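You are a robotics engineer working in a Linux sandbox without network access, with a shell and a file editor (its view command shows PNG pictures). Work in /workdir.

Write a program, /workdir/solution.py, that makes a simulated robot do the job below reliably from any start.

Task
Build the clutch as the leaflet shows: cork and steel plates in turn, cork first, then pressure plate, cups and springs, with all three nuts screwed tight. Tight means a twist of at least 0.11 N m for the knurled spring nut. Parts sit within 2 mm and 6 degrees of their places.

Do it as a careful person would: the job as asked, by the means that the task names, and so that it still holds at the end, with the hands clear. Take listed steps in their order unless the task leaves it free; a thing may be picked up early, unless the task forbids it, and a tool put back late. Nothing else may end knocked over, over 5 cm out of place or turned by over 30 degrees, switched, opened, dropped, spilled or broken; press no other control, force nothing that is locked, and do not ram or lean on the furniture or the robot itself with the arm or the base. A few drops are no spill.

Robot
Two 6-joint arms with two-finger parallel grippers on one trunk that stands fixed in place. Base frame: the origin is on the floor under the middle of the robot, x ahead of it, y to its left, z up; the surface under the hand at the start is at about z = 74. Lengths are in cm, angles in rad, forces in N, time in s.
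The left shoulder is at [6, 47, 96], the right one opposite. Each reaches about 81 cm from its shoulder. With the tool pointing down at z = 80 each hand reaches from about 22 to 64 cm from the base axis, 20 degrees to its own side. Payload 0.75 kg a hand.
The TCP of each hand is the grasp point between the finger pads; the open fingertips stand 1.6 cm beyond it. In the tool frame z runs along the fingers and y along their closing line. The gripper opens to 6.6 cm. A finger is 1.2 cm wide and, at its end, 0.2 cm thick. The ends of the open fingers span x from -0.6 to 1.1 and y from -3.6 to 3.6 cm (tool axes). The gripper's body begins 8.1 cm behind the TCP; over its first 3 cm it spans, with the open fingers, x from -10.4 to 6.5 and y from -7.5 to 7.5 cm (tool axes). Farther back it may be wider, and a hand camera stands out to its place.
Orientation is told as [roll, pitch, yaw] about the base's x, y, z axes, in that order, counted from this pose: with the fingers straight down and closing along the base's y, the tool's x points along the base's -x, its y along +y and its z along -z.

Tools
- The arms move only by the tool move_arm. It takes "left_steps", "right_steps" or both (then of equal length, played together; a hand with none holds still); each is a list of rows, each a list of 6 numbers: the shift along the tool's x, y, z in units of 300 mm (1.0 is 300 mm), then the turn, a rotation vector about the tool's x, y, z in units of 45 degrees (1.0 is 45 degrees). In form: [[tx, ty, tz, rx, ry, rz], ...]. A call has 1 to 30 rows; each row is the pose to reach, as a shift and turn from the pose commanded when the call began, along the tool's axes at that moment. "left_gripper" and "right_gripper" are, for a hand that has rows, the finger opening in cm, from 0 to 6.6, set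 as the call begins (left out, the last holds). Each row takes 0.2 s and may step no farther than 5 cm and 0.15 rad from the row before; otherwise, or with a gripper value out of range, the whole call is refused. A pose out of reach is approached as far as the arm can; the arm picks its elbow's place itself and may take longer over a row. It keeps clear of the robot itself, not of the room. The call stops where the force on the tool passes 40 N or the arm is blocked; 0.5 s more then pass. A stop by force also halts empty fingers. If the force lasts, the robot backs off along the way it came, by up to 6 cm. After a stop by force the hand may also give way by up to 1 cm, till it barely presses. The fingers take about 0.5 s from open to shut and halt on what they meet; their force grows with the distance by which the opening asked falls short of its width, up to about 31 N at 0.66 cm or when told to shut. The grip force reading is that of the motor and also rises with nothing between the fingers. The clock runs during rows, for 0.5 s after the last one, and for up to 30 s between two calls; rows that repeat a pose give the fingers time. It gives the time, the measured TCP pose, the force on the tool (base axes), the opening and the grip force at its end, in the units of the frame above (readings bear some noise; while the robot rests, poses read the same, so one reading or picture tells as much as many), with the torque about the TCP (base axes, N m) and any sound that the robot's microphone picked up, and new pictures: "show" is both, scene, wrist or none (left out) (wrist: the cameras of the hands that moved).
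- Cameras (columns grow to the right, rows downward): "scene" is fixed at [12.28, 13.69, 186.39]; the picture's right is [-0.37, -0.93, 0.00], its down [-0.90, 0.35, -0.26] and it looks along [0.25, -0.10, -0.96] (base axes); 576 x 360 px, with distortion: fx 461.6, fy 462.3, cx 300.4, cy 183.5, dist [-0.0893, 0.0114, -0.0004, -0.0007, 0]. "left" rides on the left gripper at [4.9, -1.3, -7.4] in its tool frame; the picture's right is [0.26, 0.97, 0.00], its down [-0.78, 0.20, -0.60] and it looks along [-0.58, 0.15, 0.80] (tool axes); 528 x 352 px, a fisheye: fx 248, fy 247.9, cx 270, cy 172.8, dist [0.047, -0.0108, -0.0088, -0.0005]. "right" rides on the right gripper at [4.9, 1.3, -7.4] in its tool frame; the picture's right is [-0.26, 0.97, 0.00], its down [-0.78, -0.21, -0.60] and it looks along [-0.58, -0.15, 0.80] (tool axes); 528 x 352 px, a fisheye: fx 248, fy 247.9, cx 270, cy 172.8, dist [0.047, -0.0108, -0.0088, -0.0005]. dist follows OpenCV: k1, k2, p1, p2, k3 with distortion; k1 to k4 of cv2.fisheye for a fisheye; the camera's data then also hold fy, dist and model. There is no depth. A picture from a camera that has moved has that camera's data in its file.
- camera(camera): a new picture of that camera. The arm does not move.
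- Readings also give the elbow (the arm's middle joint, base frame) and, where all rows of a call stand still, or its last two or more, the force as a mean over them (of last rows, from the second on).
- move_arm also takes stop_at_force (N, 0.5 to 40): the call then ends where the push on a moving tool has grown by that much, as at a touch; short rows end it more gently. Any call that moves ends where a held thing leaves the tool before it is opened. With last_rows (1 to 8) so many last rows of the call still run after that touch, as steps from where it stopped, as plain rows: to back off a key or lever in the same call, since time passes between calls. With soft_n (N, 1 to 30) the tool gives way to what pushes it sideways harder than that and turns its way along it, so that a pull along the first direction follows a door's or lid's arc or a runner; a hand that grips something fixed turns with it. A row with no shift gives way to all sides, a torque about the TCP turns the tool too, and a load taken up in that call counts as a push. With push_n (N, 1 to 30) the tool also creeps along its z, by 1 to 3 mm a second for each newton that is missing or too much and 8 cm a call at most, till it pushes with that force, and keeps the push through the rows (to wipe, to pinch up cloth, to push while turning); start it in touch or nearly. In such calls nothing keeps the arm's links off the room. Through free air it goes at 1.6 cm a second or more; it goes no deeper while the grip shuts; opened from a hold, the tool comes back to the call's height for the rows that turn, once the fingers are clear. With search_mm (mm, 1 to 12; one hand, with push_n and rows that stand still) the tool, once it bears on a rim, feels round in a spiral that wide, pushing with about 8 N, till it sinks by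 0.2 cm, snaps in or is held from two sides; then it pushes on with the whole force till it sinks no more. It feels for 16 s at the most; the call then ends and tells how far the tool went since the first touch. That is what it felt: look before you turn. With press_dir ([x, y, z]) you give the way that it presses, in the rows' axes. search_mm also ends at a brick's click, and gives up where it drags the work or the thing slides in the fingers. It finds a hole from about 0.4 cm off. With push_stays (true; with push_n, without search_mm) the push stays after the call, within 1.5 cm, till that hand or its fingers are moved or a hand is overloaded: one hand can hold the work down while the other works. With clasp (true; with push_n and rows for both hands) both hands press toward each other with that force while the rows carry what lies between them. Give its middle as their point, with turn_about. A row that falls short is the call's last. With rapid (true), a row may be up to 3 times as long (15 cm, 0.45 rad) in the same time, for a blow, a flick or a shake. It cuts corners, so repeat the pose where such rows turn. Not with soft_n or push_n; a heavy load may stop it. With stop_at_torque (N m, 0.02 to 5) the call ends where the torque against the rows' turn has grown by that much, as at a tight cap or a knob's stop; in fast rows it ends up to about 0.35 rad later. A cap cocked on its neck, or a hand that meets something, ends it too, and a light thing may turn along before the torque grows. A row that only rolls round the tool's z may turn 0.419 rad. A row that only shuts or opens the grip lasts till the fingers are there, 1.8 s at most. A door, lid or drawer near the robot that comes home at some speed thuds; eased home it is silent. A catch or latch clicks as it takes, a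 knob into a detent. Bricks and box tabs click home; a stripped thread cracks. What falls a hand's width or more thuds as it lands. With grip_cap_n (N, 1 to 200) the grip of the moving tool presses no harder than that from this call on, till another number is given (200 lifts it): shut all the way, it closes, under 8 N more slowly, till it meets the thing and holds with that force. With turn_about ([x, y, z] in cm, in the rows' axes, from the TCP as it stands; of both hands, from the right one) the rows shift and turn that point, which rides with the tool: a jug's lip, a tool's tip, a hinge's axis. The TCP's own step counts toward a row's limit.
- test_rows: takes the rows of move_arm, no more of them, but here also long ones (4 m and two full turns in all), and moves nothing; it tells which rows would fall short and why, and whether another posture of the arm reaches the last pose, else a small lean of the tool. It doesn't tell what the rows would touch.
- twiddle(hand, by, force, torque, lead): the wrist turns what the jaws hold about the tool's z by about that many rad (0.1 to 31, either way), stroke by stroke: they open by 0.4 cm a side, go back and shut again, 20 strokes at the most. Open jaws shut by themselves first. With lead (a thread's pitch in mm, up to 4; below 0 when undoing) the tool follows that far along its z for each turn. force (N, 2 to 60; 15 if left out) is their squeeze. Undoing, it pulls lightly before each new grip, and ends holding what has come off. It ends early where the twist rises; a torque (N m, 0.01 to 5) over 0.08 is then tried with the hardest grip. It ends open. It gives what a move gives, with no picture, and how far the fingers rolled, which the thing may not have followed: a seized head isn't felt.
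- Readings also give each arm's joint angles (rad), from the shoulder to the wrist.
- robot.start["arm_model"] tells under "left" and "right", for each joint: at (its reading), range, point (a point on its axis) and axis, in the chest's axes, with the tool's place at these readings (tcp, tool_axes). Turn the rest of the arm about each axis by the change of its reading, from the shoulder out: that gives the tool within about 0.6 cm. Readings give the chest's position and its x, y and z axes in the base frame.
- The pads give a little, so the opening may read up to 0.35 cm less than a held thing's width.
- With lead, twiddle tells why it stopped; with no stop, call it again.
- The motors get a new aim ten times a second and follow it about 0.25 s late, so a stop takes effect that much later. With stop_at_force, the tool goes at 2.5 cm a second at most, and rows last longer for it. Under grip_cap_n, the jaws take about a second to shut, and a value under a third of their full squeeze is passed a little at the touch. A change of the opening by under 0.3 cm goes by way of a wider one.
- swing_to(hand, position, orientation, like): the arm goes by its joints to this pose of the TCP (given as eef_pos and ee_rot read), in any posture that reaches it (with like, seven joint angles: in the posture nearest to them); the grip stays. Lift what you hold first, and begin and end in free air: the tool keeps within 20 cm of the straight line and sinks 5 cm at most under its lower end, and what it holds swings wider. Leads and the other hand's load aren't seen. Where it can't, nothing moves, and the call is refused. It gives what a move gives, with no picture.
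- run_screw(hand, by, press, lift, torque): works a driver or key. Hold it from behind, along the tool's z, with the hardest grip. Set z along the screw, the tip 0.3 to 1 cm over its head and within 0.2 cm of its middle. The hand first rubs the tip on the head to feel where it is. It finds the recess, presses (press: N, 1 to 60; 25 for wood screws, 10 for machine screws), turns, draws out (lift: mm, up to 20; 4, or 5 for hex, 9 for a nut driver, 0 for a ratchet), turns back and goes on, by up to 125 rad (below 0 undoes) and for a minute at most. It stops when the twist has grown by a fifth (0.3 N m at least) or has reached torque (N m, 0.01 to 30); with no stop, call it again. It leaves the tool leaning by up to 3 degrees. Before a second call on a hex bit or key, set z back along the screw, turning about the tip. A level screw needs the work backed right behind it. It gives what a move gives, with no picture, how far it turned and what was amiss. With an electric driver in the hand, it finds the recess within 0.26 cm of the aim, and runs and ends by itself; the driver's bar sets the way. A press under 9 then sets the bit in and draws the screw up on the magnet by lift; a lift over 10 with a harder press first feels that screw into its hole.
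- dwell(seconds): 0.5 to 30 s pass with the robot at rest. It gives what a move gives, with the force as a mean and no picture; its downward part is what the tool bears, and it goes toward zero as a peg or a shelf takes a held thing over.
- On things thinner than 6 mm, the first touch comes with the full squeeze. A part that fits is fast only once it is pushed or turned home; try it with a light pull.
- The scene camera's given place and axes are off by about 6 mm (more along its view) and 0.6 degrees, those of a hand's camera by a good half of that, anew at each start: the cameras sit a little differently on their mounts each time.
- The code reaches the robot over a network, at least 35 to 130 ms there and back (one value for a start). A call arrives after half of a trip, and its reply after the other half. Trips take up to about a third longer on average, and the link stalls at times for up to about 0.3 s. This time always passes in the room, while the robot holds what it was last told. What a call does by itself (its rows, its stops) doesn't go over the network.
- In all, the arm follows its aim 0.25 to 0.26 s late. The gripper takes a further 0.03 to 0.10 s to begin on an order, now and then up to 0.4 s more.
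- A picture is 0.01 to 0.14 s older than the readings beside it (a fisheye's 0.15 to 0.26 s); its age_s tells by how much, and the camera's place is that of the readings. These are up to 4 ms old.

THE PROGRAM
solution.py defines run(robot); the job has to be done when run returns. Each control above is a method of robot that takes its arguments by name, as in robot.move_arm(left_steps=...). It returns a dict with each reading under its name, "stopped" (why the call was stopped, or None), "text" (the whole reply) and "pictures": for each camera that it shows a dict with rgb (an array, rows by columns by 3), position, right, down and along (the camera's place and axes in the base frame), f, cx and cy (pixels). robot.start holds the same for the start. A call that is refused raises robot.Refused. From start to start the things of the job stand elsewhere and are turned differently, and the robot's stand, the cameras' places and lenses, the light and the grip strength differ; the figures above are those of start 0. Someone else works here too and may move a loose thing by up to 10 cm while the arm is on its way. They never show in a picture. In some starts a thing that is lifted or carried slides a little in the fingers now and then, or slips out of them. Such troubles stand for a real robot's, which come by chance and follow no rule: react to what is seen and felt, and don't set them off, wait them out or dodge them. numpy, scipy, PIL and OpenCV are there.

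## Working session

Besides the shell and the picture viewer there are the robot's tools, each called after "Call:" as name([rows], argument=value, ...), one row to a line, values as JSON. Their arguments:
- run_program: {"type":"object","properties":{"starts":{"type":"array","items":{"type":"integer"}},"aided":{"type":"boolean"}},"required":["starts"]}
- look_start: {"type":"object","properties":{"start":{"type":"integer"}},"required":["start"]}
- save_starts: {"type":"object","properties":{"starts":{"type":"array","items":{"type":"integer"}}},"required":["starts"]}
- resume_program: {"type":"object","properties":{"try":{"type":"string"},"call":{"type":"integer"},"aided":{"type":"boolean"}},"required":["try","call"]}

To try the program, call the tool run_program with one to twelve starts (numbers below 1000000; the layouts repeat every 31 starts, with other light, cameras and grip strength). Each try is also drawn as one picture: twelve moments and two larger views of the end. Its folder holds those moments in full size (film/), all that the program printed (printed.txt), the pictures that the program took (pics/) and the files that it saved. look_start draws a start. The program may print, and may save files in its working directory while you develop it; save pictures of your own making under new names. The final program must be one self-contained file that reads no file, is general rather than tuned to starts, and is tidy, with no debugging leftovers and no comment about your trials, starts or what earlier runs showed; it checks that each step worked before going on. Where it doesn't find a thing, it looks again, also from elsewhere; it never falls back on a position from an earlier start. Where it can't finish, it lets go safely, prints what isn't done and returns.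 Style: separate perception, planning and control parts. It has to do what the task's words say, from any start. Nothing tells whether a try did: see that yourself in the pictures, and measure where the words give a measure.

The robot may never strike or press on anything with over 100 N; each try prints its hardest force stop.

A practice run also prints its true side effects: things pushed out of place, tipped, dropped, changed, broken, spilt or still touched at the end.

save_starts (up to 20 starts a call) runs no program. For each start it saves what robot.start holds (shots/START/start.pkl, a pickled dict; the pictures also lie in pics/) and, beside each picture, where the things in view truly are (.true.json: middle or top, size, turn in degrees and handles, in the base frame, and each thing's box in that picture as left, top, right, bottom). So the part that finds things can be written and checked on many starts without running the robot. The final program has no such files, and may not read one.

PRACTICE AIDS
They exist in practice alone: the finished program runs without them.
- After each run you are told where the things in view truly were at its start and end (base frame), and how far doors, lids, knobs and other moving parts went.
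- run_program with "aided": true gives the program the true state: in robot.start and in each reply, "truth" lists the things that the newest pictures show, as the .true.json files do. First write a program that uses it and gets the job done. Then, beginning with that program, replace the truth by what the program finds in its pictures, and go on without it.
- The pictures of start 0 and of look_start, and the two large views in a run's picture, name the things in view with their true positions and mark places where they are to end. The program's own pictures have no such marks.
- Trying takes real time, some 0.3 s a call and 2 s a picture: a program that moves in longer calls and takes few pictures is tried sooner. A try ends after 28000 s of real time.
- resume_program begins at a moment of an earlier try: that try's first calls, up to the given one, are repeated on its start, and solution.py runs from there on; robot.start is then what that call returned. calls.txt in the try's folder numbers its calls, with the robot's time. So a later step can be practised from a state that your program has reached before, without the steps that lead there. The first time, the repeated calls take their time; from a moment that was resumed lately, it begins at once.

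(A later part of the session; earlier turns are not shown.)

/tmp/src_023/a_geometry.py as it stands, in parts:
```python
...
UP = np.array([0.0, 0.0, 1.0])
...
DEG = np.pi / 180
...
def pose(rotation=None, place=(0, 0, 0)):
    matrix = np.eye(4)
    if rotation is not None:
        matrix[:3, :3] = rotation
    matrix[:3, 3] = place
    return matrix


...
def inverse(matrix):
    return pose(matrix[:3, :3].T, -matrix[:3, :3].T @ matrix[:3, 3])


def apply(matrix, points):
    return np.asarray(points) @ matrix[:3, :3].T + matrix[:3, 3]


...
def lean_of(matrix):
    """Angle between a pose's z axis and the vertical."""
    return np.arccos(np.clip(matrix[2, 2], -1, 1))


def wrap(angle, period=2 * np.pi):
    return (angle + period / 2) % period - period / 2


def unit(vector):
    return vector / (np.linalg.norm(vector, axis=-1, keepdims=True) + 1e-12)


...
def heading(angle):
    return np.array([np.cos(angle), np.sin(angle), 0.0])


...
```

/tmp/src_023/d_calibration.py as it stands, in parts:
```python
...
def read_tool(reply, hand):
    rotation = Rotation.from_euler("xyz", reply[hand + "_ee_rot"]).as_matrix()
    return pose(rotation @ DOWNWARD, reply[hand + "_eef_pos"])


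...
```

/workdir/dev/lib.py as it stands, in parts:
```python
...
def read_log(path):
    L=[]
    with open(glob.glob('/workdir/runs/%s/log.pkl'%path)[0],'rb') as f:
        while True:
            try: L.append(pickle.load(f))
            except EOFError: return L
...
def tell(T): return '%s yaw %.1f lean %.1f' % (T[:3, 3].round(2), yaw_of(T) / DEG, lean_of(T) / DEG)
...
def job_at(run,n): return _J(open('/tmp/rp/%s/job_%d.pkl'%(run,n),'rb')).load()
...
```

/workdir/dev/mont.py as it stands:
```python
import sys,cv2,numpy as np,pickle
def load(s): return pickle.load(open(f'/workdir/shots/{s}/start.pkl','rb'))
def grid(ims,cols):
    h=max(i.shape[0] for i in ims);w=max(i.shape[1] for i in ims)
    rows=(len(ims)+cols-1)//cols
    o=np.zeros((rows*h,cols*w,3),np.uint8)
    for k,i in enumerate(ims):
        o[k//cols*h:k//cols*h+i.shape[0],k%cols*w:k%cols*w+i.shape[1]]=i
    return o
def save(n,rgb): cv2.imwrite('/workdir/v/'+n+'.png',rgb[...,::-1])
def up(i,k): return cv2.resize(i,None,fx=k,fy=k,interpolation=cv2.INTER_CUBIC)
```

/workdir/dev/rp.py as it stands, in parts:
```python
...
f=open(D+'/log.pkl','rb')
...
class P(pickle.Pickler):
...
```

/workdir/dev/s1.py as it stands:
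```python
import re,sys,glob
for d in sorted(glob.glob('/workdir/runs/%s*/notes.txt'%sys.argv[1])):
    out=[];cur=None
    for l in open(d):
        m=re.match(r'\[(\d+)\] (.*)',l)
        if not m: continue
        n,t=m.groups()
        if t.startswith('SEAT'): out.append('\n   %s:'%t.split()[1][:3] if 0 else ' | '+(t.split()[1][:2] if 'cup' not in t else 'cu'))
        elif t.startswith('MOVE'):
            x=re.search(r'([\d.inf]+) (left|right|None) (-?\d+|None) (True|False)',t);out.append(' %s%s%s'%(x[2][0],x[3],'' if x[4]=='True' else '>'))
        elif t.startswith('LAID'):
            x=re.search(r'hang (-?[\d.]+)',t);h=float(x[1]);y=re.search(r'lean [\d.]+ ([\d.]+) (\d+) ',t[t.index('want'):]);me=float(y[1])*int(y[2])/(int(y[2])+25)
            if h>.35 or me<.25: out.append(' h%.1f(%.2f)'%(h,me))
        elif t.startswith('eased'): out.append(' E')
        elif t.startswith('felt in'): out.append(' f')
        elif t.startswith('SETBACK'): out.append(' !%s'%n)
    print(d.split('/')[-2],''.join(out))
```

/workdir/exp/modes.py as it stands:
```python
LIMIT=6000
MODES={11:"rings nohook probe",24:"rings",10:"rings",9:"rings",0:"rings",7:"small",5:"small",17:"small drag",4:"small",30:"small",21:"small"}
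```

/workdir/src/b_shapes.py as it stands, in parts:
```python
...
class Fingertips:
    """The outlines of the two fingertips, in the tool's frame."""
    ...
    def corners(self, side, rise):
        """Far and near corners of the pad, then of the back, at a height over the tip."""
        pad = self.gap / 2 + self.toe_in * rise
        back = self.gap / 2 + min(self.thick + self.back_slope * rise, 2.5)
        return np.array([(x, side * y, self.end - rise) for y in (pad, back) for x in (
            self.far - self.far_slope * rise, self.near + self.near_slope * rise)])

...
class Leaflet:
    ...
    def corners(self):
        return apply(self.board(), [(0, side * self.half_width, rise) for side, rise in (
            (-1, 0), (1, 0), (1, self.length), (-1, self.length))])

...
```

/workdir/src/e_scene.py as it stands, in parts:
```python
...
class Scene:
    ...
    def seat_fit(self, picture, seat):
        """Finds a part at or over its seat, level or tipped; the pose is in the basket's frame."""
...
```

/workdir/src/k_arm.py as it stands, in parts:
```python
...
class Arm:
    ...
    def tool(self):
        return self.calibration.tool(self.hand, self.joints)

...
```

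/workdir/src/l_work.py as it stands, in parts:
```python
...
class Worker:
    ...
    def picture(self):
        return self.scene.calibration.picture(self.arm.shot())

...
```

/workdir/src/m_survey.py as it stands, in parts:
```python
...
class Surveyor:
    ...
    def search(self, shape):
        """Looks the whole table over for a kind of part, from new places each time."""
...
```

```bash
cd /workdir/dev; cat ../src/e_scene.py; cat harness.py ../exp/f2.py; ls /tmp/rp
```

```text
# --------------------------------------------------------------------------
# Perception: what is where
# --------------------------------------------------------------------------

def standing(place):
    return flat_pose(place[0, 3], place[1, 3], TABLE, yaw_of(place))


def of_kind(things, shape):
    return [thing for thing in things if thing.shape.name == shape.name]


class Scene:
    """The things on the table as they were last seen."""

    WORKPLACE = (-20, -49), (22, 49)

    def __init__(self, start):
        self.calibration = Calibration(start)
        self.trays, self.basket, self.leaflet, self.parts = {}, None, None, []
        self.leads, self.basket_lost, self.basket_dragged, self.mounts_known = [], False, np.zeros(3), set()

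    def middle(self):
        """The frame on the table between the two trays."""
        return blend(self.trays["left"].pose, self.trays["right"].pose, 0.5)

    def spot_tray(self, shot):
        """Looks for the tray on a hand's own side."""
        hand, side = shot.hand, SIDES[shot.hand]
        if hand not in self.mounts_known and self.calibration.learn_mount(shot):
            self.mounts_known.add(hand)
        if hand not in self.trays:
            picture = self.calibration.picture(shot)
            fit = find_tray(picture, Tray(side), np.array([48, 10 + 32 * side, TABLE]), 22)
            if merit(fit) > 0.45:
                self.trays[hand] = Thing(Tray(side), standing(fit.pose))
                self.calibration.note(shot, picture, self.trays[hand], fit)
                self.calibration.solve(4)
        return hand in self.trays and hand in self.mounts_known

    def spot_basket(self, picture, centre, reach):
        shape = self.basket.shape if self.basket else Basket()
        fit = find_basket(picture, shape, centre, reach)
        note('basket', tell(fit.pose), merit(fit))
        if merit(fit) > 0.38:
            self.basket, self.basket_lost = Thing(shape, standing(fit.pose)), False
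        return merit(fit) > 0.38

    def spot_leaflet(self, picture):
        fit = find_leaflet(picture, Leaflet(), self.middle() @ flat_pose(18, 0, 0))
        note('leaflet', tell(inverse(self.middle()) @ fit.pose), merit(fit))
        if merit(fit) > 0.4:
            self.leaflet = Thing(Leaflet(), standing(fit.pose))
        return merit(fit) > 0.4

    def calibrate(self, shot):
        """Betters the calibration by the trays and the basket in a shot."""
        picture = self.calibration.picture(shot)
        rough = sum(sighting.hand == shot.hand for sighting in self.calibration.sightings) < 4
        for thing in [*self.trays.values(), *filter(None, [self.basket])]:
            if picture.shows(picture.project(apply(thing.pose, thing.shape.edges(picture.eye_in(thing.pose))[0]))
                             ).mean() > 0.35:
                fit = nearby_fit(picture, thing.shape, thing.pose, doubt(1, 1, 2, 2))
                if rough and thing is not self.basket:
                    fit = max(fit, find_tray(picture, thing.shape, thing.pose[:3, 3], 5), key=merit)
                if merit(fit) > (0.4 if thing is self.basket else 0.55):
                    self.calibration.note(shot, picture, thing, fit)
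        self.calibration.solve(3 if rough else 1)

    def missing(self, shape):
        """How many parts of a kind are neither in the basket nor known on the table."""
        return (len(of_kind(seats(self.basket.shape), shape))
                - len(of_kind(self.parts + self.basket.shape.mounted, shape)))

    def lose(self, part):
        """Keeps only a lead to a part that is not as it was thought to be."""
        self.parts.remove(part)
        self.leads.append(part)

    def lying_on(self, part):
        """The known parts that lie on a plate; heights are seen too roughly to put a ring over the pressure plate."""
        def lies_on(other):
            if isinstance(other.shape, Sleeve):
                return apart(other.pose, part.pose) < part.shape.outer and other.pose[2, 3] > part.pose[2, 3] + 0.3
            favour = 0.7 * (isinstance(other.shape, PressurePlate) - isinstance(part.shape, PressurePlate))
            return (apart(other.pose, part.pose) < part.shape.outer + other.shape.outer + 0.2
                    and other.pose[2, 3] + favour > part.pose[2, 3])

        return [other for other in self.parts if isinstance(part.shape, Plate) and other is not part and lies_on(other)]

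    def things(self):
        return [*self.trays.values(), *filter(None, (self.basket, self.leaflet)), *self.parts]

    def support(self, points):
        """The height of the table or the tray under points."""
        return TABLE + Tray.top * np.any([box_distance(apply(inverse(tray.pose), points)[..., :2], *tray.shape.bounds()) < 0
                                          for tray in self.trays.values()], axis=0)

    def uncovered(self, shot):
        """A shot as a picture less what the basket, the leaflet and the known parts cover."""
        picture = self.calibration.picture(shot)
        for thing in [self.basket, self.leaflet, *self.parts]:
            for hull in thing.shape.hulls():
                picture.hide(apply(thing.pose, hull), 1)
        return picture

    def is_new(self, shape, place):
        """Whether a part at a place would be another than the known ones."""
        if isinstance(shape, Plate):
            return all(apart(place, other.pose) > 2.5 for other in of_kind(self.parts, shape) + [self.basket])
        return all(apart(place, other.pose) > 1.1 for other in self.parts if isinstance(other.shape, Sleeve))

    def suspect_plates(self, shots, shape, centre, reach):
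        """Places at which the shots seem to show a kind of plate, the likeliest first."""
        found = []
        for shot in shots:
            picture = self.calibration.picture(shot)
            for level in (TABLE + 0.6, TABLE + Tray.rail_top + 0.3):
                found += [(merit(fit), fit.pose) for fit in find_plates(
                    picture, shape, np.array([*centre[:2], level]), reach, 4, doubt(0.5, 0.6, 4, 4))]
        places = []
        for score, place in sorted(found, key=first, reverse=True):
            if score > 0.25 and self.is_new(shape, place) and all(apart(place, other[1]) > 2.5 for other in places):
                places.append((score, place))
        return places

    def suspect_sleeves(self, shots, shapes, centre, reach):
        """For each of some kinds of small part, the places at which the shots seem to show one."""
        maps = []
        for shot in shots:
            view = LevelView(self.uncovered(shot), np.array([*centre[:2], TABLE + Tray.top]), reach, 0.25)
            maps.append(view.blobs([shape.tint for shape in shapes]))
        beyond = box_distance(apply(inverse(self.middle()), view.points)[..., :2], *self.WORKPLACE)
        spots = np.concatenate([tray.shape.spots() @ tray.pose[:2, :2].T + tray.pose[:2, 3] for tray in self.trays.values()])
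        off_spots = np.linalg.norm(view.points[..., None, :2] - spots, axis=-1).min(axis=-1)
        weights, suspects = np.interp(beyond, (0, 6, 14), (1, 0.5, 0)) * np.interp(off_spots, (0.6, 1.4), (0.6, 1)), []
        for kind in np.swapaxes(maps, 0, 1):
            scores = cv2.GaussianBlur(median_of(kind), (0, 0), 1) * weights.astype(np.float32)
            suspects.append([(scores[cell], flat_pose(*view.points[cell]))
                             for cell in peaks_of(scores, 5, 8) if scores[cell] > 0.06])
        return suspects

    def identify(self, picture, shape, place):
        """The pose of a part that seems to be near a place, or None if it is not there."""
        if isinstance(shape, Plate):
            fits = [nearby_fit(picture, shape, place, doubt(0.5, 0.5, 3, 4), 1.0)]
            fits += find_plates(picture, shape, place[:3, 3], 1.5, 2, doubt(0.5, 0.5, 4, 4))
            fit = max(fits, key=merit)
        else:
            levels = {self.support(place[:3, 3] + 1.5 * heading(k * np.pi / 2)) for k in range(4)}
            fit = find_sleeve(picture, shape, [picture.on_level(picture.project(place[:3, 3]), level + 1) - UP
                                               for level in levels])
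        note('identify', shape.name, tell(fit.pose), '%.2f %d' % (fit.support, fit.count), true_near(shape, fit.pose))
        return fit.pose if is_there(picture, shape, fit) else None

    def refit(self, picture, part, reach):
        """The pose of a part within reach of its last place, or None if it is not there."""
        shape, last = part.shape, part.pose
        if isinstance(shape, Plate):
            prior = doubt(0.5, 0.2, 1.5, 4)
            fit = best_turned(picture, shape, nearby_fit(picture, shape, last, prior, reach), prior)
        else:
            height = self.support(last[:3, 3]) + (shape.rests()[-1][2, 3] if is_lying(last) else shape.top)
            guess = raised(last, height - last[2, 3]) if abs(height - last[2, 3]) < 0.5 else last
            fit = resting_fit(picture, shape, best_slid(picture, shape, guess, reach, 0.1)[1])
        note('sight', shape.name, tell(fit.pose), '%.2f %d' % (fit.support, fit.count), fit.pose[:3, 3] - last[:3, 3], true_near(shape, fit.pose))
        return fit.pose if is_there(picture, shape, fit) else None

    def refit_held(self, picture, tool, shape, held, firm):
        """Fits a part in the fingers anew; if it was `firm` there, only clear signs show that it has slid."""
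        spreads = np.array([0.25, 0.06, 0.2, 1.5 * DEG, 3 * DEG, 1.5 * DEG])
        prior, passes = in_axes(np.diag(spreads ** -2), held[:3, :3]), (2, 1.5, 1, 0.8, 0.7)
        steps = np.arange(-0.5, 0.51, 0.1)
        poses = np.array([tool @ pose(None, (x, 0, z)) @ held for x in steps for z in steps[1::2]])
        start = poses[np.argmax(edge_scores(picture, shape, poses, 1.5))]
        loose = best_turned(picture, shape, fit_shape(picture, shape, tool @ held, prior, passes, start), prior)
        if not firm:
            return loose
        tight = fit_shape(picture, shape, tool @ held, 12 * prior, passes[2:])
        return loose if loose.support > tight.support + 0.07 else tight

    def refit_basket(self, picture, screens=(), settled=False):
        """Fits the basket anew, and tells whether it is there; if `settled` it was just seen from about here."""
        basket = self.basket
        shape = Screened(basket.shape, basket.pose, screens, picture.camera)
        if settled:
            fit = fit_shape(picture, shape, basket.pose, doubt(0.08, 0.08, 0.3, 0.4), (1.5, 1, 0.8, 0.7))
        else:
            fit = nearby_fit(picture, shape, basket.pose, doubt(0.3, 0.2, 0.5, 1))
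        note('  basket', '%.2f %d' % (fit.support, fit.count), tell(fit.pose), true_near(Basket, fit.pose))
        if fit.support > 0.36 and fit.count > 25:
            basket.pose = fit.pose
        return basket.pose is fit.pose

    def seat_fit(self, picture, seat):
        """Finds a part at or over its seat, level or tipped; the pose is in the basket's frame."""
        shape, frame = seat.shape, self.basket.pose
        if isinstance(shape, Plate):
            hub, wall = (max(top + shape.thick - seat.pose[2, 3], 0.35) for top in (Basket.hub_top, Basket.wall_top))
            tipped = [(0.63 * hub, hub / 7.8)] if isinstance(shape, SteelPlate) else [(0.5 * wall, wall / 10.3)]
            guesses = [raised(seat.pose, rise) for rise in (0, hub, wall)] + [
                raised(pose(turn(tilt * heading(k * np.pi / 3))) @ pose(seat.pose[:3, :3]), seat.pose[2, 3] + rise)
                for k in range(6) for rise, tilt in tipped + [((hub + wall) / 2, (wall - hub) / 8.3)]]
            prior = doubt(0.2, 0.2, 2, 3)
        else:
            guesses = [raised(seat.pose, rise) for rise in np.arange(0, 4.1, 0.4)]
            prior = doubt(0.1, 0.3, 2, 1)
        fits = [screened_fit(picture, shape, frame @ guess, prior, [self.basket]) for guess in guesses]
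        note('  seat fits', np.array([merit(fit) for fit in fits]))
        fit = best_turned(picture, shape, max(fits, key=merit), prior, [self.basket])
        return fit._replace(pose=inverse(frame) @ fit.pose)




# ---- development harness ----
import pickle, time, os, sys, types, glob
np.set_printoptions(suppress=True, linewidth=200, precision=2)
class Logged:
    def __init__(s, robot, n=0):
        s.r = robot; s.Refused = robot.Refused; s.start = robot.start; s.n = n; s.last = robot.start; s.truth = robot.start.get('truth', [])
        s.f = open('log.pkl', 'wb'); pickle.dump(('start', {}, robot.start), s.f); s.f.flush()
    def __getattr__(s, name):
        if name.startswith('_'): raise AttributeError(name)
        def call(**kw):
            s.n += 1
            try: r = getattr(s.r, name)(**kw)
            except s.Refused as e:
                pickle.dump((name, kw, str(e)), s.f); s.f.flush(); raise
            pickle.dump((name, kw, r), s.f); s.f.flush(); s.last = r
            if r.get('pictures'): s.truth = r.get('truth', [])
            if r.get('stopped'): note('STOPPED', r['stopped'][:150])
            odd = [l for l in r['text'].split('\n') if not l.startswith(('time', 'left_', 'right_', 'chest', 'pictures', 'stopped', 'left joints allow', 'right joints allow'))]
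            if odd: note('TEXT', ' | '.join(odd)[:400])
            return r
        return call
_notes = open('notes.txt', 'w', buffering=1)
_robot = []
def note(*a): print('[%d]' % (_robot[0].n if _robot else 0), *a, file=_notes)
def logged(robot, n=0):
    _robot[:] = [Logged(robot, n)]; return _robot[0]
def _module():
    m = types.ModuleType(__name__); m.__dict__.update(globals()); sys.modules[__name__] = m
class _P(pickle.Pickler):
    def persistent_id(s, o): return 'robot' if isinstance(o, Logged) else None
class _U(pickle.Unpickler):
    def persistent_load(s, i): return _robot[0]
    def find_class(s, m, n): return globals()[n] if m == __name__ or m == 'solution' else super().find_class(m, n)
def checkpoint(state, tag=''):
    _module()
    with open('state_%d.pkl' % _robot[0].n, 'wb') as f: _P(f).dump((_robot[0].last['time'], state))
    note('checkpoint', tag)
def restore(robot):
    """the newest checkpoint whose time is that of robot.start"""
    start = os.getcwd().split('_start')[-1]
    for p in sorted(glob.glob('/workdir/runs/*_start%s/state_*.pkl' % start), key=os.path.getmtime)[::-1]:
        if p.startswith(os.getcwd()): continue
        logged(robot, int(p.split('_')[-1][:-4])) if not _robot else None
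        with open(p, 'rb') as f: t, state = _U(f).load()
        if abs(t - robot.start['time']) < .3:
            _robot[0].n = int(p.split('_')[-1][:-4]); note('restored', p); return state
    raise RuntimeError('no checkpoint at %s' % robot.start['time'])
def tell(T): return '%s yaw %.1f lean %.1f' % (T[:3, 3].round(2), yaw_of(T) / DEG, lean_of(T) / DEG)
def in_tool(a, b): return np.r_[b[:3, 3] - a[:3, 3], turn_vector(b[:3, :3] @ a[:3, :3].T) / DEG]
def true_near(shape, T):
    c = [t for t in _robot[0].truth if t['name'].endswith(shape.name)]
    if not c: return ''
    t = min(c, key=lambda t: np.linalg.norm(t['centre'] - T[:3, 3])); return 'TRUE', t['centre'], t['yaw'], t['tilt']
import resource
START=int(os.getcwd().split('_start')[-1]) if '_start' in os.getcwd() else 0
exec(open('/workdir/exp/modes.py').read())
class TimeUp(Exception): pass
def probe(job,robot):
    arm=job.worker.arms['left'];now=arm.linkage.forward(arm.joints)
    for y,z,yaw,lean in [(10,77,0,0),(10,77,np.pi/2,0),(10,77,-1.8,0),(-10,77,-.5,0),(-10,79,-.4,.6),(10,79,0,.6),(10,85,0,.6),(30,77,0,0),(30,77,-np.pi/2,0),(10,90,0,0),(10,77,-2.8,0)]:
        rows=[step_between(now,pose(pointing(yaw,lean,yaw),(x,y,z))) for x in range(36,6,-1)]
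        try: r=robot.test_rows(left_steps=[list(np.r_[s[:3]/30,s[3:]/(np.pi/4)]) for s in rows]);note('PROBE',y,z,yaw,lean,r['text'][:700].replace('\n',' | '))
        except Exception as e: note('PROBE',y,z,yaw,lean,repr(e))
def run(robot):
    t=time.time();robot=logged(robot);mode=MODES.get(START,'')
    send=Arm.send
    def timed(s,*a,**k):
        if time.time()-t>LIMIT: raise TimeUp
        return send(s,*a,**k)
    Arm.send=timed
    if 'nohook' in mode: Fitter.hook=lambda s,t:None
    job=Job(robot)
    try:
        try:
            if 'rings' in mode: job.open_seats=job.open_seats[:8]
            job.persist(job.surveyor.take_stock)
            note('STOCK',[(s.name,job.scene.missing(s)) for s in (CorkPlate,SteelPlate,PressurePlate,Cup,Spring,Nut) if job.scene.missing(s)])
            if 'small' in mode:
                job.scene.basket.shape.mounted+=[Thing(s.shape,s.pose) for s in job.open_seats[:7]];del job.open_seats[:7]
                _m=Scene.missing;Scene.missing=lambda s,sh:0 if sh.name in('cork plate','steel plate') else _m(s,sh)
            while job.open_seats:
                note('SEAT',job.open_seats[0].shape.name,'sim %.0f real %.0f'%(robot.last['time'],time.time()-t));job.fill(job.open_seats[0])
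        except Impasse as e: print('Cannot go on:',e);note('IMPASSE',e)
        job.finish()
        if 'probe' in mode: probe(job,robot.r)
    except TimeUp: print('time up')
    finally: note('END sim %.0f real %.0f cpu %.0f rss %.0f'%(robot.last['time'],time.time()-t,time.process_time(),resource.getrusage(0).ru_maxrss/1e3))
023_start7
```

```bash
cd /workdir/dev; (python3 rp.py 024_start62 99 101 103; python3 rp.py 024_start65 141 143 145; python3 rp.py 024_start66 83 85 87 ) > /tmp/a.txt 2>&1 & (python3 rp.py 024_start79 89 91 93; python3 rp.py 024_start86 147 149 151; python3 rp.py 024_start92 93 95 97) > /tmp/b.txt 2>&1; wait; cat /tmp/a.txt /tmp/b.txt | grep -c saved
cat > v1.py <<'E'
from lib import *
ims=[]
for s,n in ((62,103),(65,145),(66,87),(79,93),(86,151),(92,97)):
    run='024_start%d'%s;L=read_log(run)
    j0=job_at(run,n-4);j1=job_at(run,n-2);j=job_at(run,n)
    seat=j.open_seats[0];pic=j.worker.picture();f=j.scene.seat_fit(pic,seat);B=j.scene.basket.pose
    ld=j1.worker.load
    for jj in (j0,j1):
        T=inverse(B)@jj.worker.arm.tool();P=T@ld.held
        pin=apply(T,ld.hold.pinch);out=unit((pin-P[:3,3])*(1,1,0))
        print(s,'   ring',tell(P),'out %.0f'%(np.arctan2(out[1],out[0])/DEG),'offset out %.2f side %.2f'%(P[:3,3]@out,P[:3,3]@np.cross(UP,out)),'high %.0f'%(np.arctan2(-P[1,2],-P[0,2])/DEG),'near z %.2f far z %.2f'%(apply(P,(P[:3,:3].T@out)*3.6-.2*UP)[2],apply(P,(P[:3,:3].T@out)*-3.6-.2*UP)[2]),'tip %.2f'%apply(T,Fingertips(1.).corners(1,0))[:,2].min())
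    print(s,'HANG',tell(f.pose),'high side rel. to fingers %.0f'%(wrap(np.arctan2(-f.pose[1,2],-f.pose[0,2])-np.arctan2(out[1],out[0]))/DEG),'gap',[L[k][2][j.worker.arm.hand+'_finger_gap'] for k in range(n-4,n+1)],[L[k][2][j.worker.arm.hand+'_contact_force'] for k in range(n-4,n+1)])
E
python3 v1.py
```

```text
18
62    ring [-0.15  0.02  6.61] yaw -149.6 lean 0.7 out -119 offset out 0.05 side -0.14 high -36 near z 6.41 far z 6.41 tip 6.24
62    ring [-0.1   0.01  6.23] yaw -149.9 lean 4.3 out -120 offset out 0.04 side -0.09 high -118 near z 6.03 far z 6.03 tip 6.11
62 HANG [-0.17 -0.22  6.14] yaw 27.1 lean 7.2 high side rel. to fingers 136 gap [1.28, 1.28, 1.28, 1.8, 1.85] [[-3.3, 3.1, 8.1], [-9.0, 7.8, 8.3], [2.3, -1.8, 4.4], [-3.3, 2.4, 3.4], [-0.8, 1.1, -1.6]]
65    ring [0.23 0.   6.85] yaw -150.0 lean 0.3 out -120 offset out -0.12 side 0.20 high 20 near z 6.65 far z 6.65 tip 6.18
65    ring [-0.04 -0.06  6.4 ] yaw -149.7 lean 4.8 out -119 offset out 0.08 side -0.01 high -121 near z 6.20 far z 6.20 tip 6.15
65 HANG [-0.01 -0.01  5.69] yaw 29.8 lean 6.6 high side rel. to fingers 92 gap [1.3, 1.3, 1.3, 1.9, 1.9] [[-2.2, -3.2, 2.3], [-6.5, -5.9, 2.8], [-0.4, -0.4, -0.4], [-3.2, -3.5, 0.0], [0.1, -0.4, -2.9]]
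66    ring [0.01 0.01 6.57] yaw 150.1 lean 0.2 out -179 offset out -0.01 side -0.01 high 78 near z 6.37 far z 6.37 tip 6.11
66    ring [-0.08  0.05  6.14] yaw 150.0 lean 4.3 out -179 offset out 0.08 side -0.05 high -179 near z 5.94 far z 5.94 tip 5.94
66 HANG [0.01 0.02 5.61] yaw 29.4 lean 10.8 high side rel. to fingers 27 gap [1.25, 1.25, 1.25, 1.86, 1.86] [[-0.4, 1.7, 5.5], [4.6, -2.6, -1.0], [0.1, 0.7, 2.4], [3.1, -1.6, 3.6], [1.1, 0.2, -2.4]]
79    ring [0.01 0.02 6.66] yaw -149.9 lean 0.3 out -120 offset out -0.02 side -0.01 high 74 near z 6.46 far z 6.46 tip 6.08
79    ring [-0.03 -0.15  6.36] yaw -150.1 lean 4.9 out -120 offset out 0.14 side 0.05 high -118 near z 6.16 far z 6.16 tip 6.22
79 HANG [ 0.01 -0.14  5.54] yaw 30.3 lean 11.0 high side rel. to fingers 154 gap [1.29, 1.28, 1.28, 1.89, 1.89] [[1.4, 0.9, 1.4], [-4.9, -3.3, 1.0], [1.8, -1.4, -1.9], [-2.3, -0.9, -0.5], [0.0, -0.1, -3.4]]
86    ring [-0.15 -0.05  6.59] yaw -29.7 lean 0.4 out 2 offset out -0.15 side -0.05 high 174 near z 6.39 far z 6.39 tip 6.12
86    ring [-0.03  0.09  6.17] yaw -29.7 lean 5.3 out 2 offset out -0.03 side 0.10 high -2 near z 5.97 far z 5.97 tip 6.05
86 HANG [-0.02  0.    5.67] yaw 29.9 lean 7.2 high side rel. to fingers -33 gap [1.29, 1.28, 1.28, 1.38, 1.87] [[-1.0, -0.3, 0.0], [5.0, -4.1, -1.1], [0.2, 0.2, -0.2], [-0.4, -0.3, 0.7], [0.7, 0.6, -2.9]]
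92    ring [0.05 0.06 6.62] yaw -90.0 lean 0.2 out -61 offset out -0.03 side 0.08 high 102 near z 6.42 far z 6.42 tip 6.06
92    ring [-0.05 -0.    6.27] yaw -89.6 lean 4.6 out -60 offset out -0.02 side -0.04 high -63 near z 6.07 far z 6.07 tip 6.01
92 HANG [-0.01  0.02  5.68] yaw 30.3 lean 7.2 high side rel. to fingers -36 gap [1.27, 1.27, 1.27, 1.35, 1.89] [[1.5, -1.5, 3.7], [-3.2, 1.4, 2.3], [2.5, -2.0, -1.5], [-0.1, -1.3, -2.6], [-0.5, -0.6, -2.5]]
```

```bash
cd /workdir/dev; python3 s1.py 024; for s in 62 65 66 86 92; do echo == $s; grep -h "LAID steel\|eased" ../runs/024_start$s/notes.txt | sed 's/want.*lean 0.0//' | cut -c1-170 | awk '{k=$1; if(1) print}' | grep -v "hang -\?0\.[0-2]" ; done
```

```text
024_start62  | co l0 | st r8> l0 h2.0(0.66) h2.0(0.71) E h1.6(0.69) h1.6(0.68) E h1.7(0.49) h1.8(0.64) E | co l0 | st r0> l0 | co l0 | st r0> l0 | co l0 | pr r42 | cu l12 | cu l0 | cu l12 | sp l12 | sp l0 h0.9(0.37) h0.6(0.25) | sp l12 | nu l12 f | nu r30> !531 r62 !536 l-90> l-62 !561 l-62 f | nu NNone
024_start65  | co l15 f | st r30 | co l15 | st r30 h1.0(0.55) h1.0(0.55) E | co l15 f | st r30 | co l15 f f f f !242 l-15 f f f | pr r30 !286 r30 h0.4(0.41) | cu l22 | cu l12 | cu l30 | sp l22 h0.0(0.22) | sp l12 | sp l22 h0.1(0.22) | nu l30 f | nu l12 f | nu r90> r62 !768 l30 f f f f f !827 l22 f f f f f !878 l36 f !912 !924 !935 !947 !958 !969 !980 !991 !1003 !1015 !1026
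024_start66  | co l0 | st l0 h1.7(0.52) h1.7(0.54) E h0.6(0.45) h0.5(0.45) E | co l0 | st r8> l0 h0.5(0.39) | co l0 | st r0> l0 !196 l0 | co l0 | pr r15> !241 r15> l0 !271 l0 h0.4(0.57) | cu l0 | cu l12 | cu l22 | sp l0 h0.6(0.26) | sp l12 | sp l12 h-0.1(0.24) | nu l0 f | nu l0 f | nu l12 f
024_start69  | co l0 | st r30> l22 | co l0 | st r0> l22 | co l0 | st r22> l22 | co l8 | pr r15> l30 | cu l0 | cu l22 | cu NNone l42 | sp l0 h0.5(0.31) | sp l36 | sp NNone
024_start71  | co l0 f f f | st l0 | co l0 | st r0> l0 | co l0 | st r0> l0 | co l0 | pr r15> l0 h0.4(0.52) | cu l0 | cu l0 | cu l0 | sp l0 h0.6(0.32) | sp l22 | sp l62 h0.7(0.28) | nu l0 f | nu l0 f | nu l-90> l-62 f
024_start78  | co l0 | st r22> l8 | co l0 | st r0> l0 | co l0 | st r0> l0 | co l0 | pr r0> l15 h0.4(0.49) h0.4(0.58) E | cu l0 f | cu l0 | cu l0 f | sp l12 h0.6(0.28) | sp l0 h0.5(0.27) | sp NNone l36 | nu l0 f | nu l0 f | nu l12 f
024_start79  | co l30 | st r30 h1.6(0.51) h1.6(0.48) E h1.6(0.60) h1.6(0.53) E h1.9(0.34) h0.5(0.41) E | co l30 | st r30 | co l30 !174 !180 l30 f h2.5(0.50) h1.6(0.31) E | st r-15> r30 h1.9(0.54) h1.9(0.59) E h1.6(0.17) h0.6(0.22) h1.7(0.70) E h0.4(0.20) h0.2(0.24) h1.6(0.23) h0.5(0.23)
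024_start83  | co l0 | st l0 | co l0 | st r8> l0 | co l0 | st r22> l0 | co l0 | pr r30> !227 r15> l15 | cu l0 | cu l0 | cu l0 | sp l0 h0.5(0.34) | sp l12 h0.1(0.23) | sp l-22 h1.6(0.36) h0.4(0.26) | nu l0 f | nu l0 f | nu NNone
024_start86  | co l0 | st l0 | co l0 | st r0> l0 h1.0(0.66) h1.2(0.65) E h0.5(0.52) | co l0 | st r0> l0 | co l0 f | pr l0 h0.4(0.54) | cu l0 | cu l0 | cu l0 | sp l0 | sp l0 h0.5(0.32) | sp r30> l0 h0.6(0.30) | nu r0> l0 f | nu r30> l0 f | nu l54 !683 l0 f
024_start89  | co l15 f h2.8(0.51) h2.8(0.59) E | st r30 !72 r30 !83 r30 | co l15 | st r30 | co l-15 | st r0> l30 | co l15 | pr r30 | cu l30 | cu l12 | cu l48 !279 l-48 h0.4(0.52) | sp l22 h0.1(0.21) | sp l22 | sp l22 | nu l30 f | nu l22 f | nu r36 f
024_start92  | co l0 | st r22> l8 h1.5(0.60) h1.7(0.58) E | co l0 | st r0> l0 h0.8(0.43) | co l0 | st r0> l8 | co l0 | pr r15> l15 | cu l0 | cu l0 f | cu l48 !294 l0 | sp l22 | sp l36 !334 l-36 h0.8(0.35) h1.8(0.24) E | sp l-62 !370 l-62 !375 l62 f h3.8(0.20) h0.5(0.34) | nu l0 f | nu l0 f | nu r0> l0 !701 l-90> l62 !737 l0 f
== 62
[103] LAID steel plate hang 1.97 [-0.17 -0.22  6.14] yaw 27.1 lean 7.2  0.74 198 ('TRUE', [50.3, 8.7, 80.0], -31.0, 7) ('TRUE', [50.5, 8.6, 78.3], -88.0, 0)
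[104] LAID steel plate hang 1.99 [-0.17 -0.27  6.14] yaw 26.7 lean 7.4  0.79 232 ('TRUE', [50.3, 8.7, 80.0], -31.0, 7) ('TRUE', [50.5, 8.6, 78.3], -88.0, 0)
[110] eased twist 3 [-1.06 -0.35  0.25 -0.  ]
[111] LAID steel plate hang 1.56 [ 0.18 -0.22  6.04] yaw 26.3 lean 3.0  0.82 134 ('TRUE', [50.3, 8.5, 80.0], -32.0, 3) ('TRUE', [50.5, 8.6, 78.3], -88.0, 0)
[112] LAID steel plate hang 1.57 [ 0.17 -0.17  6.06] yaw 26.1 lean 2.8  0.74 282 ('TRUE', [50.3, 8.5, 80.0], -32.0, 3) ('TRUE', [50.5, 8.6, 78.3], -88.0, 0)
[117] eased twist 4 [-0.29 -0.76  0.52 -0.  ]
[118] LAID steel plate hang 1.67 [-0.06  0.    5.57] yaw 29.9 lean 10.8  0.58 139 ('TRUE', [50.5, 8.6, 79.5], -29.0, 11) ('TRUE', [50.5, 8.6, 78.3], -88.0, 0)
[119] LAID steel plate hang 1.78 [-0.08  0.02  5.71] yaw 29.9 lean 10.5  0.71 233 ('TRUE', [50.5, 8.6, 79.5], -29.0, 11) ('TRUE', [50.5, 8.6, 78.3], -88.0, 0)
[125] eased twist 0 [-0.35 -0.22  1.02  0.  ]
== 65
[145] LAID steel plate hang 0.98 [-0.01 -0.01  5.69] yaw 29.8 lean 6.6  0.61 234 ('TRUE', [52.0, 3.0, 79.7], -29.0, 8) ('TRUE', [52.0, 3.0, 78.3], -89.0, 0)
[146] LAID steel plate hang 1.00 [ 0.   -0.01  5.69] yaw 29.9 lean 6.8  0.61 236 ('TRUE', [52.0, 3.0, 79.7], -29.0, 8) ('TRUE', [52.0, 3.0, 78.3], -89.0, 0)
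[153] eased twist 0 [-0.35 -0.26  0.47  0.  ]
== 66
[87] LAID steel plate hang 1.71 [0.01 0.02 5.61] yaw 29.4 lean 10.8  0.59 177 ('TRUE', [47.0, 24.1, 79.4], 107.0, 10) ('TRUE', [47.0, 24.1, 78.3], 108.0, 0)
[88] LAID steel plate hang 1.71 [0.01 0.02 5.51] yaw 28.5 lean 12.2  0.59 258 ('TRUE', [47.0, 24.1, 79.4], 107.0, 10) ('TRUE', [47.0, 24.1, 78.3], 108.0, 0)
[94] eased twist 1 [-0.53 -0.02  0.43  0.01]
[95] LAID steel plate hang 0.59 [-0.03  0.1   4.95] yaw 30.1 lean 4.6  0.52 152 ('TRUE', [46.9, 24.1, 78.5], 108.0, 0) ('TRUE', [47.0, 24.1, 78.3], 108.0, 0)
[96] LAID steel plate hang 0.45 [-0.01  0.05  4.79] yaw 30.0 lean 4.8  0.50 209 ('TRUE', [46.9, 24.1, 78.5], 108.0, 0) ('TRUE', [47.0, 24.1, 78.3], 108.0, 0)
[102] eased twist -0 [-0.21 -0.08  0.17 -0.01]
[157] LAID steel plate hang 0.49 [0.09 0.09 5.49] yaw 30.1 lean 2.7  0.45 175 ('TRUE', [46.9, 24.2, 79.0], 166.0, 0) ('TRUE', [46.9, 24.2, 78.3], 107.0, 0)
== 86
[151] LAID steel plate hang 1.01 [-0.02  0.    5.67] yaw 29.9 lean 7.2  0.76 174 ('TRUE', [50.6, 18.0, 79.7], 90.0, 8) ('TRUE', [50.6, 17.9, 78.3], -90.0, 0)
[152] LAID steel plate hang 1.19 [-0.05 -0.01  5.77] yaw 29.7 lean 8.4  0.71 268 ('TRUE', [50.6, 18.0, 79.7], 90.0, 8) ('TRUE', [50.6, 17.9, 78.3], -90.0, 0)
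[158] eased twist 0 [-0.56 -0.02  0.32  0.  ]
[159] LAID steel plate hang 0.47 [ 0.07 -0.1   5.36] yaw 30.2 lean 4.2  0.59 177 ('TRUE', [50.6, 17.9, 79.0], 89.0, 0) ('TRUE', [50.6, 17.9, 78.3], -90.0, 0)
== 92
[97] LAID steel plate hang 1.52 [-0.01  0.02  5.68] yaw 30.3 lean 7.2  0.68 178 ('TRUE', [50.4, 13.2, 79.5], 33.0, 11) ('TRUE', [50.4, 13.2, 78.3], -88.0, 0)
[98] LAID steel plate hang 1.67 [-0.    0.    5.54] yaw 29.6 lean 11.2  0.64 233 ('TRUE', [50.4, 13.2, 79.5], 33.0, 11) ('TRUE', [50.4, 13.2, 78.3], -88.0, 0)
[104] eased twist 0 [-0.36 -0.26  0.53  0.  ]
[155] LAID steel plate hang 0.82 [-0.03 -0.17  5.66] yaw 30.6 lean 4.7  0.48 205 ('TRUE', [50.3, 13.2, 79.0], -88.0, 0) ('TRUE', [50.3, 13.2, 78.3], -88.0, 0)
[367] eased twist 0 [-0.24 -0.51  0.72 -0.  ]
```

```bash
cd /workdir/dev; cat > v2.py <<'E'
import pickle,glob,numpy as np
for d in sorted(glob.glob('/workdir/runs/024*')):
    f=open(d+'/log.pkl','rb');n=0;prev=None
    while True:
        try: name,kw,r=pickle.load(f)
        except EOFError: break
        if isinstance(r,dict):
            for h in('left','right'):
                g=kw.get(h+'_gripper')
                if g and prev and g>prev[h+'_finger_gap'] and abs(r[h+'_finger_gap']-g)>.12:
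                    print(d[-3:],n,h,'rows',len(kw[h+'_steps']),'from',prev[h+'_finger_gap'],'asked %.2f'%g,'got',r[h+'_finger_gap'],'ff',r[h+'_finger_force'],'dt %.2f'%(r['time']-prev['time']),'F',prev[h+'_contact_force'],r[h+'_contact_force'],'move',(np.array(r[h+'_eef_pos'])-prev[h+'_eef_pos']).round(2),(r['stopped'] or '')[:30])
            prev=r
        n+=1
E
python3 v2.py
```

```text
t65 923 left rows 3 from 0.01 asked 2.60 got 2.45 ff 0.0 dt 1.20 F [7.5, -8.6, 6.8] [4.7, -3.8, 3.4] move [1.08 0.65 0.14] 
t66 156 left rows 3 from 1.26 asked 1.85 got 1.27 ff 0.1 dt 1.20 F [-0.9, 0.4, 1.3] [-1.4, 0.7, 1.7] move [0.01 0.01 0.  ] 
t66 217 left rows 3 from 1.21 asked 1.85 got 1.22 ff 0.0 dt 1.20 F [-1.3, -0.9, 1.0] [-3.0, -0.2, -0.4] move [0. 0. 0.] 
t71 109 left rows 3 from 1.27 asked 1.85 got 1.36 ff 0.0 dt 1.10 F [-3.9, 2.5, -0.7] [-1.9, 0.2, 2.1] move [0.   0.   0.01] 
t78 91 left rows 3 from 1.28 asked 1.85 got 1.37 ff 0.1 dt 1.20 F [4.3, -2.8, 0.1] [1.2, -0.8, -1.8] move [-0.01  0.01  0.01] 
t79 174 left rows 3 from 1.74 asked 2.31 got 2.95 ff 0.3 dt 0.80 F [-7.4, 9.7, 9.5] [0.9, 0.3, 0.0] move [ 0.06 -0.05 -0.16] stopped in row 2 (left hand): 
t83 147 left rows 3 from 1.25 asked 1.85 got 1.27 ff 0.0 dt 1.30 F [-1.3, 0.0, 0.6] [1.3, -1.8, 0.5] move [0.   0.01 0.  ] 
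t86 93 left rows 3 from 1.27 asked 1.85 got 1.29 ff 0.1 dt 1.20 F [-0.3, 1.5, -0.6] [-3.4, 2.6, -2.1] move [0. 0. 0.] 
t86 150 left rows 3 from 1.28 asked 1.85 got 1.38 ff 0.0 dt 1.20 F [0.2, 0.2, -0.2] [-0.4, -0.3, 0.7] move [0.   0.04 0.02] 
t86 222 left rows 3 from 1.29 asked 1.85 got 1.32 ff 0.1 dt 1.20 F [2.9, -1.9, 3.4] [5.4, -4.2, 0.6] move [-0.01  0.03  0.01] 
t92 96 left rows 3 from 1.27 asked 1.85 got 1.35 ff 0.1 dt 1.20 F [2.5, -2.0, -1.5] [-0.1, -1.3, -2.6] move [0.   0.   0.02] 
t92 154 left rows 3 from 1.26 asked 1.85 got 1.28 ff 0.1 dt 1.20 F [-4.0, 3.1, -3.8] [-4.0, 3.1, -1.4] move [ 0.01  0.   -0.01] 
t92 207 left rows 3 from 1.29 asked 1.85 got 1.39 ff 0.1 dt 1.20 F [4.0, -3.0, -2.1] [0.5, -1.1, -1.7] move [0.01 0.06 0.06] 
```

```bash
cd /workdir/dev; cat > v3.py <<'E'
from lib import *
import re
for d in sorted(glob.glob('/workdir/runs/024*')):
    L=read_log(d.split('/')[-1]);by=None
    for l in open(d+'/notes.txt'):
        if '  basket' in l: by=float(re.search(r'yaw (-?[\d.]+)',l)[1])*DEG
        if 'lowered' in l: low=l.strip()
        if 'hooked' in l:
            n=int(l[1:l.index(']')]);v=[np.array(x.split(),float) for x in re.findall(r'\[([^\]]*)\]',l)[1:]]
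            h='left' if 'left_steps' in L[n][1] else 'right';T=read_tool(L[n][2],h)
            a=np.arctan2(v[1][1],v[1][0]);rel=wrap(np.pi/2+by-a,2*np.pi/3);side=np.sign(heading(a+np.pi/2)@T[:3,0])*np.sign(rel)
            print(d[-2:],n,h[0],'lean %2.0f'%(180-lean_of(T)/DEG),'stud x-side %+d'%side,'ring y-side %+d'%np.sign(-v[1]@T[:3,1]),'gap',L[n+1][2][h+'_finger_gap'],'hook miss',v[0],low[low.index('lowered'):],'Fz',L[n][2][h+'_contact_force'][2])
E
python3 v3.py
```

```text
62 101 l lean  5 stud x-side +1 ring y-side +1 gap 1.8 hook miss [-0.03 -0.07 -0.05 -0.  ] lowered [-0.03 -0.12 -0.12 -0.01] Fz 4.4
62 177 l lean  6 stud x-side +1 ring y-side +1 gap 1.88 hook miss [ 0.11 -0.11 -0.12 -0.  ] lowered [ 0.08 -0.11 -0.13  0.  ] Fz -0.1
62 231 l lean  6 stud x-side +1 ring y-side +1 gap 1.85 hook miss [-0.   -0.02 -0.04  0.  ] lowered [-0.02 -0.02 -0.14 -0.  ] Fz 7.7
65 107 r lean 31 stud x-side -1 ring y-side -1 gap 1.88 hook miss [ 0.03  0.05 -0.03  0.  ] lowered [-0.09  0.01 -0.1  -0.  ] Fz 0.3
65 143 r lean 31 stud x-side -1 ring y-side -1 gap 1.9 hook miss [ 0.11 -0.04 -0.   -0.  ] lowered [ 0.03  0.22 -0.11  0.  ] Fz -0.4
65 190 r lean 30 stud x-side -1 ring y-side -1 gap 1.86 hook miss [0.08 0.02 0.06 0.  ] lowered [0.12 0.05 0.06 0.  ] Fz -3.7
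66 85 l lean  5 stud x-side -1 ring y-side +1 gap 1.86 hook miss [0.05 0.08 0.02 0.  ] lowered [ 0.03 -0.01 -0.1   0.  ] Fz 2.4
66 155 l lean  7 stud x-side +1 ring y-side +1 gap 1.27 hook miss [ 0.07 -0.03 -0.02  0.  ] lowered [ 0.05 -0.1  -0.07  0.  ] Fz 1.3
66 216 l lean  8 stud x-side +1 ring y-side +1 gap 1.22 hook miss [ 0.08 -0.01 -0.04  0.  ] lowered [-0.04 -0.06 -0.1  -0.  ] Fz 1.0
69 110 l lean 22 stud x-side -1 ring y-side +1 gap 1.88 hook miss [ 0.15 -0.07  0.02  0.  ] lowered [ 0.03  0.01 -0.02  0.  ] Fz -0.5
69 161 l lean 23 stud x-side -1 ring y-side +1 gap 1.88 hook miss [ 0.15  0.03 -0.07 -0.  ] lowered [ 0.02  0.02 -0.04  0.  ] Fz -2.9
69 213 l lean 23 stud x-side -1 ring y-side +1 gap 1.84 hook miss [ 0.23  0.21 -0.15  0.  ] lowered [ 0.08 -0.09 -0.05 -0.  ] Fz 0.2
71 108 l lean  9 stud x-side +1 ring y-side +1 gap 1.36 hook miss [ 0.09  0.02 -0.01 -0.  ] lowered [ 0.09 -0.02 -0.11  0.  ] Fz -0.7
71 162 l lean  8 stud x-side +1 ring y-side +1 gap 1.87 hook miss [0.03 0.07 0.08 0.  ] lowered [ 0.02 -0.04 -0.03 -0.  ] Fz 2.8
71 214 l lean  8 stud x-side +1 ring y-side +1 gap 1.85 hook miss [ 0.03  0.09 -0.04 -0.  ] lowered [ 0.04 -0.06 -0.13  0.  ] Fz -0.9
78 90 l lean 10 stud x-side -1 ring y-side +1 gap 1.37 hook miss [ 0.01  0.11  0.06 -0.  ] lowered [-0.   -0.06 -0.1   0.  ] Fz 0.1
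78 138 l lean  5 stud x-side -1 ring y-side +1 gap 1.91 hook miss [ 0.11 -0.08 -0.03  0.  ] lowered [ 0.08 -0.07 -0.1   0.01] Fz -2.2
78 191 l lean  5 stud x-side -1 ring y-side +1 gap 1.86 hook miss [ 0.1   0.    0.04 -0.  ] lowered [ 0.07  0.01 -0.06  0.  ] Fz 2.0
79 91 r lean 31 stud x-side -1 ring y-side -1 gap 1.89 hook miss [ 0.14 -0.05 -0.07  0.  ] lowered [-0.01  0.    0.   -0.  ] Fz -1.9
79 153 r lean 30 stud x-side -1 ring y-side -1 gap 1.89 hook miss [ 0.19 -0.07 -0.01  0.  ] lowered [ 0.16  0.05 -0.07 -0.  ] Fz -1.1
79 254 r lean 31 stud x-side -1 ring y-side -1 gap 1.85 hook miss [ 0.   -0.07 -0.32  0.  ] lowered [-0.14 -0.15 -0.27  0.  ] Fz 5.7
83 95 l lean  5 stud x-side -1 ring y-side +1 gap 1.81 hook miss [ 0.09 -0.07  0.01  0.  ] lowered [ 0.1  -0.05 -0.07 -0.  ] Fz 0.0
83 146 l lean  5 stud x-side +1 ring y-side +1 gap 1.27 hook miss [ 0.05 -0.02  0.03  0.  ] lowered [ 0.17 -0.11  0.05 -0.  ] Fz 0.6
83 208 l lean  6 stud x-side +1 ring y-side +1 gap 1.86 hook miss [-0.03  0.06 -0.03 -0.01] lowered [ 0.23 -0.14 -0.04  0.01] Fz 0.7
86 92 l lean  0 stud x-side -1 ring y-side +1 gap 1.29 hook miss [ 0.03 -0.04  0.01  0.  ] lowered [ 0.02 -0.06 -0.11  0.  ] Fz -0.6
86 149 l lean  5 stud x-side +1 ring y-side +1 gap 1.38 hook miss [-0.1  -0.01  0.   -0.  ] lowered [ 0.06 -0.12 -0.03 -0.  ] Fz -0.2
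86 221 l lean  5 stud x-side +1 ring y-side +1 gap 1.32 hook miss [-0.09 -0.01 -0.04 -0.  ] lowered [ 0.16 -0.12 -0.13 -0.  ] Fz 3.4
89 104 r lean 33 stud x-side -1 ring y-side -1 gap 1.78 hook miss [ 0.16 -0.06 -0.22 -0.  ] lowered [0.07 0.01 0.05 0.  ] Fz -2.3
89 139 r lean 33 stud x-side -1 ring y-side -1 gap 1.9 hook miss [ 0.04 -0.16  0.04  0.  ] lowered [-0.03  0.02 -0.05  0.  ] Fz 1.2
89 192 l lean 31 stud x-side -1 ring y-side +1 gap 1.88 hook miss [ 0.03 -0.14 -0.06 -0.  ] lowered [-0.01 -0.03 -0.13  0.  ] Fz -0.3
92 95 l lean 11 stud x-side -1 ring y-side +1 gap 1.35 hook miss [ 0.01 -0.03  0.03 -0.01] lowered [-0.04  0.06  0.02  0.  ] Fz -1.5
92 153 l lean  7 stud x-side -1 ring y-side +1 gap 1.28 hook miss [ 0.09 -0.1  -0.07  0.01] lowered [-0.02 -0.11  0.01  0.  ] Fz -3.8
92 206 l lean 10 stud x-side -1 ring y-side +1 gap 1.39 hook miss [ 0.04  0.05  0.07 -0.  ] lowered [-0.09  0.03 -0.06 -0.  ] Fz -2.1
```

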